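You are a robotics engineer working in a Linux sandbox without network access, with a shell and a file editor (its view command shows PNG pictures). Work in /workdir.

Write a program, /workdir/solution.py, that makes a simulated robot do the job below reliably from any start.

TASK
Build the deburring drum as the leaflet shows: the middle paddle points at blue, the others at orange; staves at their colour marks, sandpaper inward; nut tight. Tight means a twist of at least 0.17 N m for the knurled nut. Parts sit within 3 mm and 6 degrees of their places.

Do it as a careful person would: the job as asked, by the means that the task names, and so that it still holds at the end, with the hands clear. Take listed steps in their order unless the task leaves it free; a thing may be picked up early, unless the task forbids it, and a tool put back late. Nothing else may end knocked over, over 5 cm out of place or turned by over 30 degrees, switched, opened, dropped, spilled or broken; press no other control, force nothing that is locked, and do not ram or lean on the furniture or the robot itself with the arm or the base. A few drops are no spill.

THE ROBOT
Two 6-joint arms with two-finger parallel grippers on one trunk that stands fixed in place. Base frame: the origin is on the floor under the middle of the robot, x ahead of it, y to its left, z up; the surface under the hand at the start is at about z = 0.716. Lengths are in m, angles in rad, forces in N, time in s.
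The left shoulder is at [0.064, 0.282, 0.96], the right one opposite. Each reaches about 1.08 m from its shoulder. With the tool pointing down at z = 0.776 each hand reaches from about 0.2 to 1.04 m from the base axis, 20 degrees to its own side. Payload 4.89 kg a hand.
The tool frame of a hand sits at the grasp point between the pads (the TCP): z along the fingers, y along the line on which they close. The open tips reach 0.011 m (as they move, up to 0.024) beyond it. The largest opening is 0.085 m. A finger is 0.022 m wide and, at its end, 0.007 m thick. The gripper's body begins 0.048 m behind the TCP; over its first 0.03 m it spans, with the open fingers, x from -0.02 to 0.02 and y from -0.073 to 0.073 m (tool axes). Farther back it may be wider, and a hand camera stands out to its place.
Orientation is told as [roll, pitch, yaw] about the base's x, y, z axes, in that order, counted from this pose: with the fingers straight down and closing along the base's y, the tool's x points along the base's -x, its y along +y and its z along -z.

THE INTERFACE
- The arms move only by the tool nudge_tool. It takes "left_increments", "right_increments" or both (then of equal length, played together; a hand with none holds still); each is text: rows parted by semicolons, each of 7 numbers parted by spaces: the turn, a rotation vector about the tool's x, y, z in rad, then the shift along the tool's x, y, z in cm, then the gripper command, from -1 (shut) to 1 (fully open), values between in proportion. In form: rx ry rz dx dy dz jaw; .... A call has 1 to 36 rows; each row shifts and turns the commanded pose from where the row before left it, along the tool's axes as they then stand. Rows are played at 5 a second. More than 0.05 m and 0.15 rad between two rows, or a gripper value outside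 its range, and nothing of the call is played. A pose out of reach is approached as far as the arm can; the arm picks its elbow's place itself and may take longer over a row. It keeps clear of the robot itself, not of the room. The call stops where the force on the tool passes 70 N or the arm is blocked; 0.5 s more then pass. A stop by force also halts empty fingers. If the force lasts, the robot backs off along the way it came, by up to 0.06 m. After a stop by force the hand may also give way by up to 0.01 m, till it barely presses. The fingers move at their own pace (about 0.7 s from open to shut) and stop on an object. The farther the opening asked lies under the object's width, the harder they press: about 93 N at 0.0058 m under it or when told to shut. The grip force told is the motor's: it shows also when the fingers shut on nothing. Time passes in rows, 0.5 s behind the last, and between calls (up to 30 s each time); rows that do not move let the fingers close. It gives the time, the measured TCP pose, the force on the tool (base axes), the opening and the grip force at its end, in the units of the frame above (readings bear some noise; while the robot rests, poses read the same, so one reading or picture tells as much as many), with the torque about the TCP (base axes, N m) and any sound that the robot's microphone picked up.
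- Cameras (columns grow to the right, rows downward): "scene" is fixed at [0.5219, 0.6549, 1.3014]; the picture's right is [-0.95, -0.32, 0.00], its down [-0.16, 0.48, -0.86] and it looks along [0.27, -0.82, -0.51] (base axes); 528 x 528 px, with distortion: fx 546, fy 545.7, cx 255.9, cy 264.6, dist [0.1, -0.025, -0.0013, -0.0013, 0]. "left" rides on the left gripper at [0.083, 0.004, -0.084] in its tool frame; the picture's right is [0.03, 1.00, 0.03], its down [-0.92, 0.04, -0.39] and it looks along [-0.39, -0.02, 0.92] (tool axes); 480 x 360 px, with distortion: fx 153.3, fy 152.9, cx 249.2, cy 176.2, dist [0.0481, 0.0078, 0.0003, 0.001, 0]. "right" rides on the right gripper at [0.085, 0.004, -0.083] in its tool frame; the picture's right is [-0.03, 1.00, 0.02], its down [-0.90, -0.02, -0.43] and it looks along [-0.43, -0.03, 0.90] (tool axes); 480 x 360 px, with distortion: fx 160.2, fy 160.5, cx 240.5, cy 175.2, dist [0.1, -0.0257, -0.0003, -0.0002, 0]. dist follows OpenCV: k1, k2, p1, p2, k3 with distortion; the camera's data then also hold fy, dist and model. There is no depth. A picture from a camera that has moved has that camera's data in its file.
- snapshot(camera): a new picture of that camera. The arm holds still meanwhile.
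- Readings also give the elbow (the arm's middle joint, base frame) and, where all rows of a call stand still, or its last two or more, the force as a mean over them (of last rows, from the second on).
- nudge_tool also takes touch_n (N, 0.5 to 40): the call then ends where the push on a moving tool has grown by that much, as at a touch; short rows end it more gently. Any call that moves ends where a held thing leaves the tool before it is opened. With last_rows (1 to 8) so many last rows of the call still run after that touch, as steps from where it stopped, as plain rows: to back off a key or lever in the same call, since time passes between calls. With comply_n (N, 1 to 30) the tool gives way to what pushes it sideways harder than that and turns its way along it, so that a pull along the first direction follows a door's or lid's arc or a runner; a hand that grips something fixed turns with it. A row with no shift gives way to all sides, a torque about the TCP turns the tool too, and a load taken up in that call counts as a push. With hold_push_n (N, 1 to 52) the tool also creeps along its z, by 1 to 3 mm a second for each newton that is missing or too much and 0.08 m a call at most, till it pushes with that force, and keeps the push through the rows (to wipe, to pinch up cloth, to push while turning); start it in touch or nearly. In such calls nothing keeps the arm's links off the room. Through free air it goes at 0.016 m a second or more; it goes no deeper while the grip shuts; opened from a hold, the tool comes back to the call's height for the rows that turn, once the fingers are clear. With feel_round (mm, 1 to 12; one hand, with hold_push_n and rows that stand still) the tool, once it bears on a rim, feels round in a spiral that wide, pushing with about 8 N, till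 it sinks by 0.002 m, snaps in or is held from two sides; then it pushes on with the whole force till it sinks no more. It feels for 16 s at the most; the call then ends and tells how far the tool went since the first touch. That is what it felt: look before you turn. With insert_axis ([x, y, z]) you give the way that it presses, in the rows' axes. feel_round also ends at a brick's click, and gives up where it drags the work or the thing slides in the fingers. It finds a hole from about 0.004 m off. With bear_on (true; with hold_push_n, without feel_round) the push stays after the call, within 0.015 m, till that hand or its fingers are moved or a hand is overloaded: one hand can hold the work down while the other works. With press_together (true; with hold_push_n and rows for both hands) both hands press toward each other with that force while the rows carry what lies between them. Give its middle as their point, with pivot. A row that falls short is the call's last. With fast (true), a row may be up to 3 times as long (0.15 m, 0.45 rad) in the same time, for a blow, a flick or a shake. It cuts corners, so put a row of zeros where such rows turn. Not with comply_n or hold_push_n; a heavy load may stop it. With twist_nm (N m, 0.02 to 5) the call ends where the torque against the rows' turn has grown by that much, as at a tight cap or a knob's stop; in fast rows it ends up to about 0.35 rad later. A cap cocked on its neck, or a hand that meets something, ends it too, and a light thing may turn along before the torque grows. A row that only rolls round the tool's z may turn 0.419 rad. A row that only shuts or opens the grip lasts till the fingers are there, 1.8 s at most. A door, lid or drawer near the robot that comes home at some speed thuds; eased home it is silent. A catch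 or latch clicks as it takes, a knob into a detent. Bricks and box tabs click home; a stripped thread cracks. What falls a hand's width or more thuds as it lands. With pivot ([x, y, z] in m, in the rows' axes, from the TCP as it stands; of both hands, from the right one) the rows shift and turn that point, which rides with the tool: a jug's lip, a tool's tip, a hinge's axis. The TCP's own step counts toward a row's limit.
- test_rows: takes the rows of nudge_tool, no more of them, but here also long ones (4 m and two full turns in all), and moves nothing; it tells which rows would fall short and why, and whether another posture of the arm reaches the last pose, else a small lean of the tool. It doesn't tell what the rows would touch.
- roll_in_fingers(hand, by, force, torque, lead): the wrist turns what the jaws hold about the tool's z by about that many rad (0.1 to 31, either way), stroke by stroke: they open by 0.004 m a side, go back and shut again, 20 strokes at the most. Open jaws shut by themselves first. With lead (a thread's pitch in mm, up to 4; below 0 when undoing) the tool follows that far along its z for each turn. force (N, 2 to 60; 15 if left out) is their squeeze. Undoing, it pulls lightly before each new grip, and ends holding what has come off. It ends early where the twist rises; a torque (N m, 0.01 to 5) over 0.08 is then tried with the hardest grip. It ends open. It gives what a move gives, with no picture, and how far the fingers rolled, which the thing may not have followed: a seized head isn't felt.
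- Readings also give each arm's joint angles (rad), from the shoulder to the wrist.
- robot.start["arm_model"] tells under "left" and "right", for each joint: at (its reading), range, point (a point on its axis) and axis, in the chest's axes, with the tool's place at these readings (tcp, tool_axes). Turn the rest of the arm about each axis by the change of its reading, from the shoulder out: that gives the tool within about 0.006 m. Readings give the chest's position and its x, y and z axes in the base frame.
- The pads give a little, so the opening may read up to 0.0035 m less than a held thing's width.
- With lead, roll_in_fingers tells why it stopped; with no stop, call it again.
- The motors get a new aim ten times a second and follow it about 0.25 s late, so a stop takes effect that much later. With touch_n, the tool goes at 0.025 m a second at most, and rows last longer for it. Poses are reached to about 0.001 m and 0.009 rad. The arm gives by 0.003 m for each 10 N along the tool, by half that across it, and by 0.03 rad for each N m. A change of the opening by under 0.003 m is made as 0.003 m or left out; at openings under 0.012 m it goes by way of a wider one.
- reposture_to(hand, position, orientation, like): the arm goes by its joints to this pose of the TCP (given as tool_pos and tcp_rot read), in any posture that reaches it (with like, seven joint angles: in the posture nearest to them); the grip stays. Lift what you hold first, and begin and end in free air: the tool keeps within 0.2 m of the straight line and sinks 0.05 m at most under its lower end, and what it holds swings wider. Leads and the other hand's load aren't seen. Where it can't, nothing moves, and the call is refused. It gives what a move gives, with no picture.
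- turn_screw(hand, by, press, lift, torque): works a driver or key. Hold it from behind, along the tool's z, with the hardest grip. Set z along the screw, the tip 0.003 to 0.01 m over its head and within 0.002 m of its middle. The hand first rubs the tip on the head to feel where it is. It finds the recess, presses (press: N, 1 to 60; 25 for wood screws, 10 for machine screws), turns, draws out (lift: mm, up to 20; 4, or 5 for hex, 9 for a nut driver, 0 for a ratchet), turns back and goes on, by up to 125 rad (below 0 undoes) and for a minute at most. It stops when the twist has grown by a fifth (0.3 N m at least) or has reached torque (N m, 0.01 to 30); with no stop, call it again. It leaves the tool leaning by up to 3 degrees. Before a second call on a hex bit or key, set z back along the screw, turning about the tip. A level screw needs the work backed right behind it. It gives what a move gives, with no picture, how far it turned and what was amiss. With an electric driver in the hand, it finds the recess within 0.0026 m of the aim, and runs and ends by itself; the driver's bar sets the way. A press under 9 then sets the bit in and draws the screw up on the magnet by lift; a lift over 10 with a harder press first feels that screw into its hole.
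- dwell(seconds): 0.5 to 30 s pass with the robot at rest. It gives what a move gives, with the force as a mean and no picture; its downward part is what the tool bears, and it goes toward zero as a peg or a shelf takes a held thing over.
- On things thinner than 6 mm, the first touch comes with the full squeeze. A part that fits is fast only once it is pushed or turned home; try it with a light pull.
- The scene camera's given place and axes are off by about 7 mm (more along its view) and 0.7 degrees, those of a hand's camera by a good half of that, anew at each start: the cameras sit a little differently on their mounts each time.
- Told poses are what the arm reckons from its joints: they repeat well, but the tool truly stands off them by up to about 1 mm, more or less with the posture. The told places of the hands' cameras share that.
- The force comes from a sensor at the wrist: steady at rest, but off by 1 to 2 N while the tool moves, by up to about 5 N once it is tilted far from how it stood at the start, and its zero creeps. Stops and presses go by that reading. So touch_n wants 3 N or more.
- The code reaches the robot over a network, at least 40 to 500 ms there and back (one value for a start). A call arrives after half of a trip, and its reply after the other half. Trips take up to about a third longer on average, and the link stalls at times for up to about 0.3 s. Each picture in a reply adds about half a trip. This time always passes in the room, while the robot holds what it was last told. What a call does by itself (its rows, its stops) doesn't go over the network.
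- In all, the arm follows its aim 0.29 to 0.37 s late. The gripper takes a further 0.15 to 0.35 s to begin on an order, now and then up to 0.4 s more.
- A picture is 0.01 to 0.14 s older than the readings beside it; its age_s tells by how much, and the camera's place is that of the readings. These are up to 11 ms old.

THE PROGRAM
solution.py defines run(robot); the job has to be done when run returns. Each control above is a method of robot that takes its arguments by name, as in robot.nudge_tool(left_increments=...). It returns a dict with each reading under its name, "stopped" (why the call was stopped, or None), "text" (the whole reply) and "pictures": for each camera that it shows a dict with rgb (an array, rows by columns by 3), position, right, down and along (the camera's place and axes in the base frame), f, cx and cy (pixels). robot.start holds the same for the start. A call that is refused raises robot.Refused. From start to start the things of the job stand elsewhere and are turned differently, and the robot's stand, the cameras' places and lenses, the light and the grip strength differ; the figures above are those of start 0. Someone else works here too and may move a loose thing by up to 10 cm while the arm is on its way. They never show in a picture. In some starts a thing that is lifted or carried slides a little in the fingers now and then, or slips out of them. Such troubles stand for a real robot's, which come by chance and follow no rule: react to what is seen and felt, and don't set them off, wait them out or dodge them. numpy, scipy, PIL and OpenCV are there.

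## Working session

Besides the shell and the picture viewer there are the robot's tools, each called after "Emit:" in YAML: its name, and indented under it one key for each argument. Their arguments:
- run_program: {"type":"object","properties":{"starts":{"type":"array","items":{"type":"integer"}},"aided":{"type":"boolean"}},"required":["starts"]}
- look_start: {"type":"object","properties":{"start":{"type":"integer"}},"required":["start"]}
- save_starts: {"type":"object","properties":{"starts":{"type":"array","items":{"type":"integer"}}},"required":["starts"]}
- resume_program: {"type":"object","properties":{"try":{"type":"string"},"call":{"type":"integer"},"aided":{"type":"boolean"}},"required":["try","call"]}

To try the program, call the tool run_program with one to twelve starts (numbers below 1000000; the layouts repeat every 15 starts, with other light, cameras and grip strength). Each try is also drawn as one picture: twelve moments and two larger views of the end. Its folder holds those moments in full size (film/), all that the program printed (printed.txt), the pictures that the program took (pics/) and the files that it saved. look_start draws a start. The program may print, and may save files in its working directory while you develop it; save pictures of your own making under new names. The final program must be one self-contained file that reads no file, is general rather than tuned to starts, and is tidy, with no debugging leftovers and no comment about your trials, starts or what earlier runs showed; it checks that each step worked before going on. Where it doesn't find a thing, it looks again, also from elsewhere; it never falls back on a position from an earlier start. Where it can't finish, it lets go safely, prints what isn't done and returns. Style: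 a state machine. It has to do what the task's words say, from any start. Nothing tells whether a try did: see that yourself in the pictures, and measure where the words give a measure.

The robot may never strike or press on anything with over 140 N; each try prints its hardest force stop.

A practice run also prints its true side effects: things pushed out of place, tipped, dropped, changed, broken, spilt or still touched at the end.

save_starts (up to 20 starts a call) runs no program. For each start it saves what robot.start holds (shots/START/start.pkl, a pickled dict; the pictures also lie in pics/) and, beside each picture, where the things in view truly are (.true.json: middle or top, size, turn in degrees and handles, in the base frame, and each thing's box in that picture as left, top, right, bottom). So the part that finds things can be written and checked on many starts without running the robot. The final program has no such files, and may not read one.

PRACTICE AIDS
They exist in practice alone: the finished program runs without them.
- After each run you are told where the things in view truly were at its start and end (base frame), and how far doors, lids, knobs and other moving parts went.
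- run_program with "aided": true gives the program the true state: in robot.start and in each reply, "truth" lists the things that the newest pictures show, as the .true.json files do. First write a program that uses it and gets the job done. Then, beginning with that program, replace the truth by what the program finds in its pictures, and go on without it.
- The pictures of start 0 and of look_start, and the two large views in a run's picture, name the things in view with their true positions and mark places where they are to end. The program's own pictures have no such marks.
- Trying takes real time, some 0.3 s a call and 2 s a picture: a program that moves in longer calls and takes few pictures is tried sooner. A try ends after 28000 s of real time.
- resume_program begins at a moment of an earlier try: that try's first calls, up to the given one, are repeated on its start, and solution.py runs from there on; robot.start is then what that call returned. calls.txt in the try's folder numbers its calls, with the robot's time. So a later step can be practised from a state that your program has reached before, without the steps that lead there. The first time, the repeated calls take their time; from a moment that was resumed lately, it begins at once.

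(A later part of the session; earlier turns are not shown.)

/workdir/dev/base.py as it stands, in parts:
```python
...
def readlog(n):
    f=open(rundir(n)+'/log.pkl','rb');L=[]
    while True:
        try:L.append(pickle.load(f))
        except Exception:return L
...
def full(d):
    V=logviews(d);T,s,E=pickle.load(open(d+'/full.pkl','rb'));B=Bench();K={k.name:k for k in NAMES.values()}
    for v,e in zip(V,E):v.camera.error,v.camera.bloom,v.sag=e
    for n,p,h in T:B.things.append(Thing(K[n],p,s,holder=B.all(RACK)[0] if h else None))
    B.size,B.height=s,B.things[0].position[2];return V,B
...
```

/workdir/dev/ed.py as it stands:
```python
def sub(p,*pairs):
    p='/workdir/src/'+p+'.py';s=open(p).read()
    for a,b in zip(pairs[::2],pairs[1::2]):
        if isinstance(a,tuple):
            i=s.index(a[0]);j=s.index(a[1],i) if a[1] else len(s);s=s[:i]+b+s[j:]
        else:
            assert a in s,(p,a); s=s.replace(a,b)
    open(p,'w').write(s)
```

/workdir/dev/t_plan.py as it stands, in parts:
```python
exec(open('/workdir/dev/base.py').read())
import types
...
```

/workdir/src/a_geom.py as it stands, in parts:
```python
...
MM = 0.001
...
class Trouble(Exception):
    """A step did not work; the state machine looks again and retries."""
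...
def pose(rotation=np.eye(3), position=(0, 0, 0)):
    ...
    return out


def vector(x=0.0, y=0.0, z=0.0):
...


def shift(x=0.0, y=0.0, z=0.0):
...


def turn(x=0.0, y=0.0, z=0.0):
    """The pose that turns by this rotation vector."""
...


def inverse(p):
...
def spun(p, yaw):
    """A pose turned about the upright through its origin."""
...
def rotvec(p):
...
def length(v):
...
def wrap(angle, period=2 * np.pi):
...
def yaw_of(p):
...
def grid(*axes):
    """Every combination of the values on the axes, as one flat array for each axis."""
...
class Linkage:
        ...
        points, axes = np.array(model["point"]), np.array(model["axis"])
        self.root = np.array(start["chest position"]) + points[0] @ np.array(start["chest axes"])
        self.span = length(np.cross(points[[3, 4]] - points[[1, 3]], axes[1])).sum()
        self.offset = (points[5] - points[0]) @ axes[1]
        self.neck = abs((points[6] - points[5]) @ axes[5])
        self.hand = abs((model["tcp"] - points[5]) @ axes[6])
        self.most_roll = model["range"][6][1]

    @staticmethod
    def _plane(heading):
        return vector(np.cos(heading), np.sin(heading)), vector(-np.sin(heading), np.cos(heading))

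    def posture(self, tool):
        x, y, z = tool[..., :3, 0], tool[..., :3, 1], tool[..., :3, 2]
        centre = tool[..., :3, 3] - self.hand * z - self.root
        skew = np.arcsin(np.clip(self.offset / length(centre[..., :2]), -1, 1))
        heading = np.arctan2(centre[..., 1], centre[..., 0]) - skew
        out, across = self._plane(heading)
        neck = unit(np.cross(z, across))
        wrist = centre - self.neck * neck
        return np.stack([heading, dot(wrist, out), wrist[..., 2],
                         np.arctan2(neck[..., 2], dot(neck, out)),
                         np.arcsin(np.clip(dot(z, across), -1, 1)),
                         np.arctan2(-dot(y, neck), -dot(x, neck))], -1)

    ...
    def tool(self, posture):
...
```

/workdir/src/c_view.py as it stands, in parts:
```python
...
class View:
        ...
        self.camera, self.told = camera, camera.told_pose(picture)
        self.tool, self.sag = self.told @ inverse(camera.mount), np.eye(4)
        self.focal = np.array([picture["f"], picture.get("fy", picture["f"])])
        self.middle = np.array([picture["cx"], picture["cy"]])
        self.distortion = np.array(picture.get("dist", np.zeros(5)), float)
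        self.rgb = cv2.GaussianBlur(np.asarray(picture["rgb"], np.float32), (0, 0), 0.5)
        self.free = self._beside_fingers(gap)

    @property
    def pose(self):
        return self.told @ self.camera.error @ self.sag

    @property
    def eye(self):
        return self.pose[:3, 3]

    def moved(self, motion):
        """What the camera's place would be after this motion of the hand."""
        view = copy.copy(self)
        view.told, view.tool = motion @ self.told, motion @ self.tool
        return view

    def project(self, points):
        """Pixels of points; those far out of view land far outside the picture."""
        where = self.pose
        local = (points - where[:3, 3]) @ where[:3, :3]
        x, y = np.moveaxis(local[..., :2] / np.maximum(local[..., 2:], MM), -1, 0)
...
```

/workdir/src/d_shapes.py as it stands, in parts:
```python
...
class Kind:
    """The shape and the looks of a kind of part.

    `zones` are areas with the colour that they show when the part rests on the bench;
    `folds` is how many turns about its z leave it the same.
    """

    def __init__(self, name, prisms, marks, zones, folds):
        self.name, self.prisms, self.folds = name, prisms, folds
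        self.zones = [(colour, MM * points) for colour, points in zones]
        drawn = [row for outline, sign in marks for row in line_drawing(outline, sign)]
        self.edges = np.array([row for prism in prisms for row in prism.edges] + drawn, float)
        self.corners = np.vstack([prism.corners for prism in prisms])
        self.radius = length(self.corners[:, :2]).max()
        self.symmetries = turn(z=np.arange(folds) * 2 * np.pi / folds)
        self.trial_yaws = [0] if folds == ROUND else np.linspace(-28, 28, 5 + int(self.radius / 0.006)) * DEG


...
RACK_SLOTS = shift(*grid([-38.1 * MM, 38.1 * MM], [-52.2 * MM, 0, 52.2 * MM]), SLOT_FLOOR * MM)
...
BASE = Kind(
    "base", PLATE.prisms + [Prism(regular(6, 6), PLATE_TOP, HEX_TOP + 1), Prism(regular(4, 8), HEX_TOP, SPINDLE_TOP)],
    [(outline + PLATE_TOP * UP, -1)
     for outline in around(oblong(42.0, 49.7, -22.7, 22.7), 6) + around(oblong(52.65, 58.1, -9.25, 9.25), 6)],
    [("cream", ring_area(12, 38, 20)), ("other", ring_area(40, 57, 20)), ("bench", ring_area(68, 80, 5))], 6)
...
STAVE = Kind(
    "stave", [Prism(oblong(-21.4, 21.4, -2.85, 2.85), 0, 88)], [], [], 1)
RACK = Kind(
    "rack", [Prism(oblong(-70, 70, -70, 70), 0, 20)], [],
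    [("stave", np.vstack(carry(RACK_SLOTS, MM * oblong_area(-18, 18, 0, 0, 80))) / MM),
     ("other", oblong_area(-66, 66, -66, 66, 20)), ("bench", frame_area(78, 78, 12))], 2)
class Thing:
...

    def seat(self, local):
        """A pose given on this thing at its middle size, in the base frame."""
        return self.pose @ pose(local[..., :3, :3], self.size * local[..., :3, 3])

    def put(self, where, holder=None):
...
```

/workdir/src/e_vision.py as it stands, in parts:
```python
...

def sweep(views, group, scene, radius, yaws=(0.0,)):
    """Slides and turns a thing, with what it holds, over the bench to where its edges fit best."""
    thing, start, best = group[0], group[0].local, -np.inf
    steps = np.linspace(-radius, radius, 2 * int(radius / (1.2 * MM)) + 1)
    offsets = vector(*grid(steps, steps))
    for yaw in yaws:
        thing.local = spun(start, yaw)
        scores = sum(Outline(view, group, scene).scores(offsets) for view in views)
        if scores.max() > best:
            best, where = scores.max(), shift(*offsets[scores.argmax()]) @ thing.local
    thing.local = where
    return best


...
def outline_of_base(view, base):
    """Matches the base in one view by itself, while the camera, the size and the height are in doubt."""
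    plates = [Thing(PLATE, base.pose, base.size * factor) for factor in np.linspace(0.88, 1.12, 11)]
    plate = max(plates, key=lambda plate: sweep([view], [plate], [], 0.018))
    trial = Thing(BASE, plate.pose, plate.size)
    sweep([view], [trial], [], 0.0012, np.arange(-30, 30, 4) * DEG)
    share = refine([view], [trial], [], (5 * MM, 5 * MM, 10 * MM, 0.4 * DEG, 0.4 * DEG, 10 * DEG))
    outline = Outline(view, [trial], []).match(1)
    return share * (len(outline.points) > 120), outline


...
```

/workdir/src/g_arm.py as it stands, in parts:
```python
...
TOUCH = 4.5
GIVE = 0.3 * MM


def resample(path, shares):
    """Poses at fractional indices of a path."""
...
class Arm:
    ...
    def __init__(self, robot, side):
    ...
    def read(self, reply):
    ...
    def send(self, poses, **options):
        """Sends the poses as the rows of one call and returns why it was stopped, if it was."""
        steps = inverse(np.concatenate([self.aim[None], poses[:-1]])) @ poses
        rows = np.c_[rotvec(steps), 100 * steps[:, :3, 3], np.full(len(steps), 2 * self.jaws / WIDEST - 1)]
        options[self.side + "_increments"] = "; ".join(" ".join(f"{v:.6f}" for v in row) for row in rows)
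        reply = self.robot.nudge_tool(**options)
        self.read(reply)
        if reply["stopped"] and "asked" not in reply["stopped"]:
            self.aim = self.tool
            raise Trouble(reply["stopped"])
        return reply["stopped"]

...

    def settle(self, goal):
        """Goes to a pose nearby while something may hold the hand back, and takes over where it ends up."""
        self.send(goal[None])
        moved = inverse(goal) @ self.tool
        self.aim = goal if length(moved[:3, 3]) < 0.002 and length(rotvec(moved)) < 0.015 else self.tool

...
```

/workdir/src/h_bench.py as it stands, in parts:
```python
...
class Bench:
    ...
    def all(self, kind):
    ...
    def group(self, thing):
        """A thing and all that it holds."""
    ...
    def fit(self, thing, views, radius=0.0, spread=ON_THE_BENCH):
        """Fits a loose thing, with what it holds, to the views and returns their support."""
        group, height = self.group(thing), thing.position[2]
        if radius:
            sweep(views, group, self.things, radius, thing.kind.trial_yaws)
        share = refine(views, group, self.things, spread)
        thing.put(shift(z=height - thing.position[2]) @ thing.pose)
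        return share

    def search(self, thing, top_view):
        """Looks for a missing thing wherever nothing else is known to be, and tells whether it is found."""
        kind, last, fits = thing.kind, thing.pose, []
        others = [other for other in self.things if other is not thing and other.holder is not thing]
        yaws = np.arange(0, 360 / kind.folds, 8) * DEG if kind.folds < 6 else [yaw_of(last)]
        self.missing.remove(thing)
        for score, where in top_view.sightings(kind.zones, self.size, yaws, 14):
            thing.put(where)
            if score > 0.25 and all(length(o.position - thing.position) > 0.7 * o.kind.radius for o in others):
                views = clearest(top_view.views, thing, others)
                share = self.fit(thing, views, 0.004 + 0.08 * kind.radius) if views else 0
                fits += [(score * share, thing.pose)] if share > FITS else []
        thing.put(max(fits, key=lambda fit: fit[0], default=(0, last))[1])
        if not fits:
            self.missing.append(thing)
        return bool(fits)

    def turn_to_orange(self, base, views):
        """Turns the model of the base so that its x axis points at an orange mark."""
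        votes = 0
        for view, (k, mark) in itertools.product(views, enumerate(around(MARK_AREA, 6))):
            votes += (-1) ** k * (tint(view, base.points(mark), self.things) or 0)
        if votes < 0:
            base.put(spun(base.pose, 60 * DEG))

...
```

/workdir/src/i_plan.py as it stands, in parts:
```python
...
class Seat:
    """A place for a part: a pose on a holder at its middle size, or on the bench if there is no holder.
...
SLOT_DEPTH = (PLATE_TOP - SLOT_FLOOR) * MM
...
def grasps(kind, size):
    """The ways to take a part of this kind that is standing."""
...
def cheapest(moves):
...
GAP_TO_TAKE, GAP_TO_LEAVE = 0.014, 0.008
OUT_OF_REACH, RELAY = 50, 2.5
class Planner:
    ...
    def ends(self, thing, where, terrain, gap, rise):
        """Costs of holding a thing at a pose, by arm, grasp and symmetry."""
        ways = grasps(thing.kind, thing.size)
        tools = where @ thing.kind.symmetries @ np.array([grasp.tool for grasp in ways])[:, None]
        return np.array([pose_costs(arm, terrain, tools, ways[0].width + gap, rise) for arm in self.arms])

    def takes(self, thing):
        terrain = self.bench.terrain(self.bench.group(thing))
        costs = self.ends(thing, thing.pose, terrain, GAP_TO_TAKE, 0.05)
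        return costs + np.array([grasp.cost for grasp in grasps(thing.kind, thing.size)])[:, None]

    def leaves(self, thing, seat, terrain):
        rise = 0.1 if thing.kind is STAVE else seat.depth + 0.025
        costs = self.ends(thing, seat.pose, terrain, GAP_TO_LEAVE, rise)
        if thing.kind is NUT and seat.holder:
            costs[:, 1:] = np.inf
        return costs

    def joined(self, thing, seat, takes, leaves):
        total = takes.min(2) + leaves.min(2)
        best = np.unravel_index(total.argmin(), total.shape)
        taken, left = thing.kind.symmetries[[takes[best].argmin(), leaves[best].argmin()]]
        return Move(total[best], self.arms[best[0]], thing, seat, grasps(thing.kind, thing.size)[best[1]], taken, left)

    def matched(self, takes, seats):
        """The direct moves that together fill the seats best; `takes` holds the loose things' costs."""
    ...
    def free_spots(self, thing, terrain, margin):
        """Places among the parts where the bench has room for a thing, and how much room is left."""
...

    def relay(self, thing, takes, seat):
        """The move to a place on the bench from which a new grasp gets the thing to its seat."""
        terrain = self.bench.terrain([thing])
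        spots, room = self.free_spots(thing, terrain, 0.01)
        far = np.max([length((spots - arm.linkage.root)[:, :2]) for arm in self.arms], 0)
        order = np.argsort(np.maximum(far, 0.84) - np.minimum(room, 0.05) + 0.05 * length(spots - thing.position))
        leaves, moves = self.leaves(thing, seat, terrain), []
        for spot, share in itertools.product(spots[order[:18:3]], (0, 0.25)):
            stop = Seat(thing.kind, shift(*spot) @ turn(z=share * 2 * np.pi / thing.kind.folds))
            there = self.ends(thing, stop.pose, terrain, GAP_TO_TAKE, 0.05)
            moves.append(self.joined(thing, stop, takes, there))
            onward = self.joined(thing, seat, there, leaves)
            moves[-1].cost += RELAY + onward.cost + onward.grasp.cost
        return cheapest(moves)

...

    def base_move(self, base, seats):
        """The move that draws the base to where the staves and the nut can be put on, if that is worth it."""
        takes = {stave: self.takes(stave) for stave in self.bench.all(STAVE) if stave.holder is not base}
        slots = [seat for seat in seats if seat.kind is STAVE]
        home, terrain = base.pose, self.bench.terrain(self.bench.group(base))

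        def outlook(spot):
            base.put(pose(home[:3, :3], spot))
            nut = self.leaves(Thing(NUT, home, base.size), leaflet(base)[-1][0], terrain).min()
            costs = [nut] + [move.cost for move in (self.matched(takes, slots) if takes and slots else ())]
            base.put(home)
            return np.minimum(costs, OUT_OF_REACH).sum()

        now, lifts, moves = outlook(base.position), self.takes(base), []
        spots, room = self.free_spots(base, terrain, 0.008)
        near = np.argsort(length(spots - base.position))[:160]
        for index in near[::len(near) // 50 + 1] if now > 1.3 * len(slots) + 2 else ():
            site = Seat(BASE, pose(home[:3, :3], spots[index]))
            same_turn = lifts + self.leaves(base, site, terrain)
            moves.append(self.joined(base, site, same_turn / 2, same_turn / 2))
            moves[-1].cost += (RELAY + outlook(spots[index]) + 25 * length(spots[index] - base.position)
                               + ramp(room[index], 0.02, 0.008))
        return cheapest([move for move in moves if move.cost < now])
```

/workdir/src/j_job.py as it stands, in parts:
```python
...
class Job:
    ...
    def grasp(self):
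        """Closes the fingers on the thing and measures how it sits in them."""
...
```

View /workdir/v/a.png

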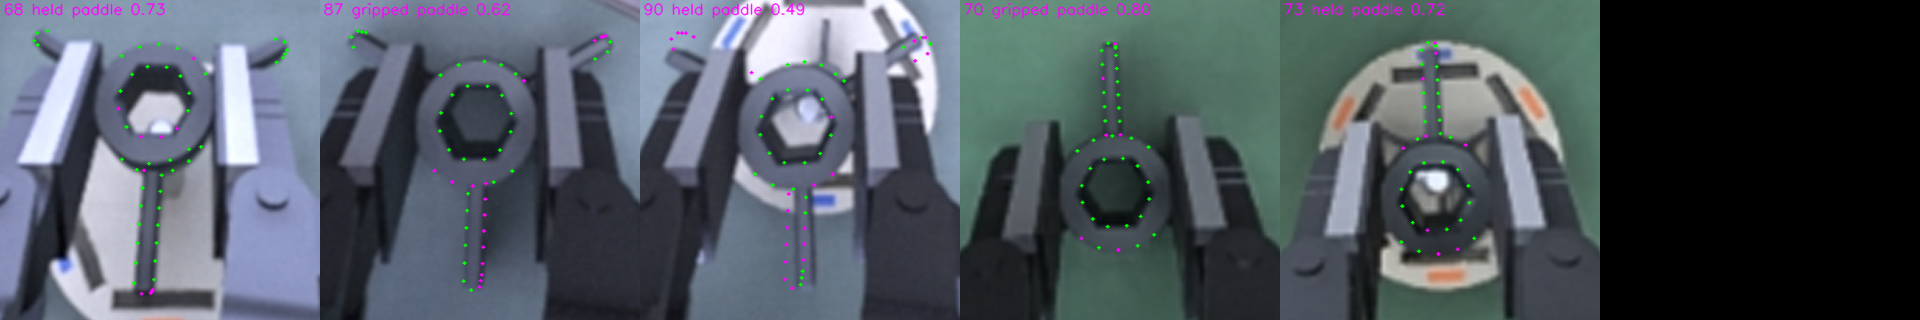

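```bash
cd /workdir && export OMP_NUM_THREADS=1 OPENBLAS_NUM_THREADS=1 && cat > dev/stops.py <<'E'
exec(open('/workdir/dev/base.py').read())
import re,collections
C=collections.Counter()
for f in glob.glob('/workdir/runs/*/log.pkl'):
    try:
        for name,kw,o in readlog(f[:-8]):
            if o.get('stopped'):C[re.sub(r'\d+(\.\d+)?|left|right','#',o['stopped'])]+=1
    except Exception as e: pass
for k,v in C.items():print(v,k)
E
python dev/stops.py; cat dev/t_plan.py; grep -h "seated" runs/021_*/dbg.txt runs/018_*/dbg.txt | awk '{k=($4=="end"||$4=="blue"||$4=="orange")?$5:$4; print k, $0}' | sort -s -k1,1 | cut -d' ' -f6- | awk '{c[$2]++; if(c[$2]<=7)print}' | cut -c1-100
```

```text
535 stopped in row # (# hand): the force on the tool changed by as much as was asked; the commanded pose now lies on the row's line, as far along as the tool got
4 stopped in row # (# hand): it sank and bears again, or is held from two sides; the commanded pose is now the measured one
8 stopped in row # (# hand): the torque grew by the amount asked; the commanded pose is now the measured one
2 stopped in row # (# hand): the held thing # the tool; the commanded pose is now the measured one
exec(open('/workdir/dev/base.py').read())
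import types
def lean(g): 
    z=g.tool[:3,2];return round(np.sign(g.tool[2,0])*np.arccos(min(1,-z[2]))/DEG)
for d in [SURVEYS[int(k)] for k in sys.argv[1:]] or SURVEYS:
    V,B=full(d);t0=time.time();rob=types.SimpleNamespace(start=readlog(d)[0][2]);arms=[Arm(rob,s) for s in SIDES]
    B.clutter=Clutter(B.height)
    for v in V:B.clutter.carve(v,B.bodies())
    for s in B.all(STAVE):B.read_stave(s,V)
    P=Planner(B,arms);base=B.things[0];steps=leaflet(base);line=d[-2:];moved=0
    for n in range(25):
        todo=[[s for s in st if not s.part] for st in steps];todo=[t for t in todo if t]
        if not todo:break
        m=P.next_move(todo[0])
        if (m.cost==np.inf or todo[0][0].kind is STAVE) and not moved:
            moved=1;b=P.base_move(base,sum(todo,[]))
            if b.cost<np.inf:m=b
        if m.cost==np.inf:line+=' FAIL '+todo[0][0].name;break
        line+=' %s%s%+d:%.1f'%(m.thing.kind.name[-4:-2] if m.seat.holder else m.thing.kind.name.upper()+'(%.0f)'%(100*length(m.seat.pose[:3,3]-m.thing.position)),m.arm.side[0].upper(),lean(m.grasp),m.cost)
        m.thing.put(m.seat.local,m.seat.holder);m.seat.part=m.thing
    print(line,'%.0fs'%(time.time()-t0))
seated bearing 0.71 [-0.1 0.3 0.7 0.0 -0.0 -0.0] ERR [-0.0 0.8 0.4 -0.0]
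seated bearing 0.96 [0.1 -0.0 0.8 0.0 -0.0 0.0] ERR [-0.6 -0.3 0.4 -0.0]
seated bearing 0.82 [-0.1 -0.0 0.9 -0.0 0.0 -0.0] ERR [-0.2 -0.6 -0.9 0.0]
seated bearing 0.85 [-0.3 0.0 0.4 -0.0 0.0 0.0] ERR [-0.1 0.5 0.0 -0.0]
seated bearing 0.84 [-0.1 -0.1 0.7 -0.0 -0.0 -0.0] ERR [-0.6 0.4 -0.1 -0.0]
seated bearing 0.96 [-0.1 0.1 0.4 0.0 0.0 0.0] ERR [-0.3 -0.6 -0.7 -0.0]
seated bearing 0.87 [-0.2 0.0 0.3 0.0 -0.0 -0.0] ERR [0.3 0.3 0.0 -0.0]
seated end disc 0.94 [0.0 -0.1 1.0 0.0 -0.0 -0.2] ERR [-0.9 1.0 1.2 -2.1]
seated end disc 0.95 [0.0 0.0 1.3 0.0 0.0 -0.0] ERR [0.7 -0.2 0.7 0.8]
seated end disc 0.91 [-0.0 -0.1 1.5 0.0 -0.0 -0.1] ERR [-1.2 -0.7 0.1 0.6]
seated end disc 0.87 [0.1 0.0 0.9 0.0 -0.0 0.1] ERR [1.4 -0.5 0.2 -0.4]
seated end disc 0.93 [0.1 0.1 1.1 -0.0 0.0 -0.0] ERR [-0.7 0.6 0.8 -1.3]
seated end disc 0.88 [0.4 -0.1 2.5 -0.0 0.0 0.8] ERR [0.8 -0.3 2.1 -0.5]
seated end disc 0.93 [-0.0 -0.0 1.1 -0.0 0.0 0.8] ERR [-0.5 -0.3 0.5 1.3]
seated nut 0.64 [-0.8 0.5 1.6 -0.0 -0.0 -0.1] ERR [-0.2 1.1 0.5 0.0]
seated nut 0.45 [-0.8 0.3 1.6 -0.0 0.0 0.0] ERR [-1.2 -0.3 -0.4 0.0]
seated paddle 0.85 [0.0 -0.1 -0.3 0.0 0.0 -0.3] ERR [0.2 1.7 -0.1 0.3]
seated paddle 0.71 [0.2 0.0 0.2 -0.0 -0.0 -0.2] ERR [-0.2 1.3 0.8 -0.1]
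seated paddle 0.67 [0.4 -0.3 0.1 0.0 -0.0 0.5] ERR [0.3 1.3 0.1 0.1]
seated paddle 0.83 [0.1 -0.0 0.2 -0.0 0.0 0.8] ERR [-0.6 0.0 -0.7 -0.2]
seated paddle 0.80 [0.1 0.1 0.2 0.0 0.0 -0.0] ERR [-0.3 0.3 0.3 -0.1]
seated paddle 0.78 [-0.2 -0.3 0.1 0.0 0.0 -1.1] ERR [0.0 0.5 0.1 -0.8]
seated paddle 0.75 [0.2 -0.3 0.5 -0.0 0.0 0.0] ERR [0.2 0.4 -0.6 0.2]
seated pulley 0.93 [0.2 -0.2 -0.2 0.0 -0.0 -0.1] ERR [-0.1 1.3 0.2 1.2]
seated pulley 0.94 [0.2 -0.3 0.1 0.0 -0.0 1.0] ERR [-0.4 1.0 -0.4 -0.2]
seated pulley 0.89 [0.3 0.3 -0.0 0.0 -0.0 0.7] ERR [-0.9 0.3 -0.7 0.5]
seated pulley 0.91 [-0.2 0.5 -0.2 0.0 -0.0 -0.9] ERR [0.0 -0.2 0.1 -2.0]
seated pulley 0.93 [0.6 -0.1 0.3 -0.0 -0.0 -0.9] ERR [-0.5 0.3 -0.3 1.9]
seated pulley 0.94 [-0.1 -0.1 0.4 0.0 0.0 -0.6] ERR [0.8 -0.7 0.4 0.3]
seated pulley 0.94 [0.3 -0.1 0.1 -0.0 -0.0 -0.1] ERR [0.3 1.0 0.2 -1.7]
seated stave 0.66 [-0.4 0.8 -0.3 -0.6 -0.2 1.1] ERR [-0.7 1.0 -0.3 0.6]
seated stave 0.85 [-0.0 0.0 -0.3 -0.0 -0.1 0.1] ERR [0.6 0.7 -0.4 0.7]
seated stave 0.87 [-0.7 -0.3 0.2 0.5 0.1 0.2] ERR [0.1 0.3 0.2 0.1]
seated stave 0.91 [-0.6 -0.4 0.0 -0.4 -0.5 -0.6] ERR [-0.1 0.1 -0.1 -0.7]
seated stave 0.85 [-0.0 0.0 0.1 -0.1 -0.0 0.3] ERR [-0.0 0.9 0.0 0.2]
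seated stave 0.85 [0.0 0.3 -0.0 0.3 0.0 -0.6] ERR [-0.3 0.2 -0.1 0.0]
seated stave 0.85 [-0.0 -0.1 0.1 -0.3 0.2 -0.6] ERR [0.3 -0.1 -0.3 -0.3]
```

```bash
cd /workdir && export OMP_NUM_THREADS=1 OPENBLAS_NUM_THREADS=1 && cat > /tmp/e.py <<'E'
exec(open('/workdir/dev/ed.py').read())
sub('g_arm',
('        if reply["stopped"] and "asked" not in','    def settle('),'''        return reply["stopped"] or ""

    def play(self, poses, **options):
        """Moves through the poses in one call and tells whether a touch ended it."""
        stop = self.send(poses, **options)
        if "as was asked" in stop:
            line = resample(np.concatenate([self.aim[None], poses]), np.linspace(0, len(poses), 20 * len(poses)))
            self.aim = line[length(line[:, :3, 3] - self.tool[:3, 3]).argmin()]
            return True
        miss = inverse(poses[-1]) @ self.tool
        if stop or length(miss[:3, 3]) > 0.005 or length(rotvec(miss)) > 0.04:
            self.aim = self.tool
            raise Trouble(stop.split(";")[0] or f"the {self.side} arm did not get there")
        self.aim = resample(np.stack([poses[-1], self.tool]), [0.25 if len(poses) > 3 else 0])[0]
        return False

    def press(self, force, turns=(0, 0), **options):
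        """Presses straight down while the hand rolls through `turns`, eases off and returns why it stopped."""
        stop = self.send(self.aim @ turn(z=turns), hold_push_n=force, **options)
        self.aim = self.tool
        if not stop:
            self.aim = shift(*-GIVE * self.force) @ self.tool
            self.settle(self.tool)
        return stop

''','GIVE = 0.3 * MM\n','GIVE = MM * np.array([0.15, 0.15, 0.3])\n')
sub('d_shapes',
'''    def __init__(self, name, prisms, marks, zones, folds):''','''    def __init__(self, name, prisms, marks, zones, folds, flips=False):''',
'''    `folds` is how many turns about its z leave it the same.''','''    `folds` is how many turns about its z leave it the same, and `flips` whether it is the same upside down.''',
'''        self.trial_yaws''','''        if flips:
            upside_down = shift(z=self.corners[:, 2].max()) @ turn(y=np.pi)
            self.symmetries = np.concatenate([self.symmetries, upside_down @ self.symmetries])
        self.trial_yaws''',
'0, 88)], [], [], 1)','0, 88)], [], [], 1, True)',
'''    def seat(self, local):
        """A pose given on this thing at its middle size, in the base frame."""
        return self.pose @ pose(local[..., :3, :3], self.size * local[..., :3, 3])
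''','''    @property
    def symmetries(self):
        return self.scaled(self.kind.symmetries)

    def scaled(self, local):
        return pose(local[..., :3, :3], self.size * local[..., :3, 3])

    def seat(self, local):
        """A pose given on this thing at its middle size, in the base frame."""
        return self.pose @ self.scaled(local)
''')
sub('e_vision',
('def sweep(','    for yaw in yaws:'),'''def nearby(radius):
    """Level offsets up to this size."""
    steps = np.linspace(-radius, radius, 2 * int(radius / (1.2 * MM)) + 1)
    return vector(*grid(steps, steps))


def sweep(views, group, scene, offsets, yaws=(0.0,)):
    """Shifts and turns a thing, with what it holds, to where its edges fit best."""
    thing, start, best = group[0], group[0].local, -np.inf
''',
'sweep([view], [plate], [], 0.018)','sweep([view], [plate], [], nearby(0.018))',
'sweep([view], [trial], [], 0.0012,','sweep([view], [trial], [], nearby(0.0012),')
sub('h_bench','sweep(views, group, self.things, radius,','sweep(views, group, self.things, nearby(radius),',
'''        thing.put(max(fits, key=lambda fit: fit[0], default=(0, last))[1])
        if not fits:
            self.missing.append(thing)
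        return bool(fits)
''','''        if not fits:
            thing.put(last)
            self.missing.append(thing)
            return False
        thing.put(max(fits, key=lambda fit: fit[0])[1])
        if kind is BASE:
            self.turn_to_orange(thing, top_view.views)
        turned = yaw_of(thing.pose) - yaw_of(last)
        thing.put(spun(thing.pose, wrap(turned, 2 * np.pi / (3 if kind is BASE else kind.folds)) - turned))
        return True
''')
sub('i_plan',
'where @ thing.kind.symmetries @','where @ thing.symmetries @',
'taken, left = thing.kind.symmetries[','taken, left = thing.symmetries[',
('    def relay(self','    def base_move('),'''    def parking(self, thing, terrain):
        """Seats in which a thing can be put down for a while."""
        if thing.kind is STAVE:
            rack = self.bench.all(RACK)[0]
            others = [stave.position for stave in self.bench.all(STAVE) if stave is not thing]
            return [Seat(STAVE, slot @ turn(z=yaw), rack, SLOT_DEPTH) for slot in RACK_SLOTS for yaw in (0, np.pi)
                    if length(rack.seat(slot)[:3, 3] - others).min() > 0.01]
        spots, room = self.free_spots(thing, terrain, 0.01)
        far = np.max([length((spots - arm.linkage.root)[:, :2]) for arm in self.arms], 0)
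        order = np.argsort(np.maximum(far, 0.84) - np.minimum(room, 0.05) + 0.05 * length(spots - thing.position))
        return [Seat(thing.kind, shift(*spot) @ turn(z=share * 2 * np.pi / thing.kind.folds))
                for spot in spots[order[:18:3]] for share in (0, 0.25)]

    def relay(self, thing, takes, seats):
        """The move to a parking place from which a new grasp gets the thing to one of the seats."""
        terrain, moves = self.bench.terrain([thing]), []
        leaves = np.min([self.leaves(thing, seat, terrain) for seat in seats], 0) + self.awkwardness(thing)
        for stop in self.parking(thing, terrain):
            there = self.ends(thing, stop.pose, terrain, GAP_TO_TAKE, 0.05)
            moves.append(self.joined(thing, stop, takes, np.maximum(there, self.leaves(thing, stop, terrain))))
            moves[-1].cost += RELAY + min(self.joined(thing, stop, there, leaves).cost, OUT_OF_REACH)
        return cheapest(moves)

    def best_move(self, takes, seats):
        """The best move toward filling these seats, which belong to one step."""
        move = cheapest(self.matched(takes, seats))
        if move.cost > RELAY + 1.5:
            thing = min(takes, key=lambda thing: takes[thing].min())
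            move = cheapest([move, self.relay(thing, takes[thing], seats)])
        return move

    def next_move(self, seats):
        return self.best_move({thing: self.takes(thing) for thing in self.bench.all(seats[0].kind)
                               if thing.holder is not seats[0].holder and thing.colour == seats[0].colour}, seats)

    def onward_move(self, move, seats, must_regrip):
        """A new goal for the thing that is in the hand."""
        thing = move.thing
        takes = np.where([[[arm is move.arm and grasp is move.grasp and np.allclose(taken, move.taken)
                            for taken in thing.symmetries] for grasp in grasps(thing.kind, thing.size)]
                          for arm in self.arms], 0, np.inf)
        return self.relay(thing, takes, seats) if must_regrip else self.best_move({thing: takes}, seats)

''',
('    def takes(self','    def leaves('),'''    @staticmethod
    def awkwardness(thing):
        return np.array([grasp.cost for grasp in grasps(thing.kind, thing.size)])[:, None]

    def takes(self, thing):
        terrain = self.bench.terrain(self.bench.group(thing))
        return self.ends(thing, thing.pose, terrain, GAP_TO_TAKE, 0.05) + self.awkwardness(thing)

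''')
E
python /tmp/e.py; sed -i 's/B.things.append(Thing(K\[n\]/B.stock.append(Thing(K[n]/' dev/base.py; sed -i 's/m.cost==np.inf/m.cost>=OUT_OF_REACH/g' dev/t_plan.py; nproc; ls -d runs/01[56]_*; python dev/t_plan.py 9
```

```text
1
runs/015_start20
runs/016_start21
runs/016_start22
runs/016_start23
runs/016_start24
runs/016_start25
runs/016_start26
runs/016_start27
runs/016_start28
runs/016_start29
runs/016_start30
runs/016_start31
runs/016_start34
29 ddR+52:0.9 ddR+35:0.4 ddR+35:0.4 BASE(4)R+15:10.4 taR+38:0.6 taL+38:0.6 taL+25:1.2 taL+38:0.6 taL-30:1.8 taL+20:3.3 taR+38:0.6 diR+15:0.1 riR+15:0.1 llR+15:0.1 nR+0:0.1 8s
```

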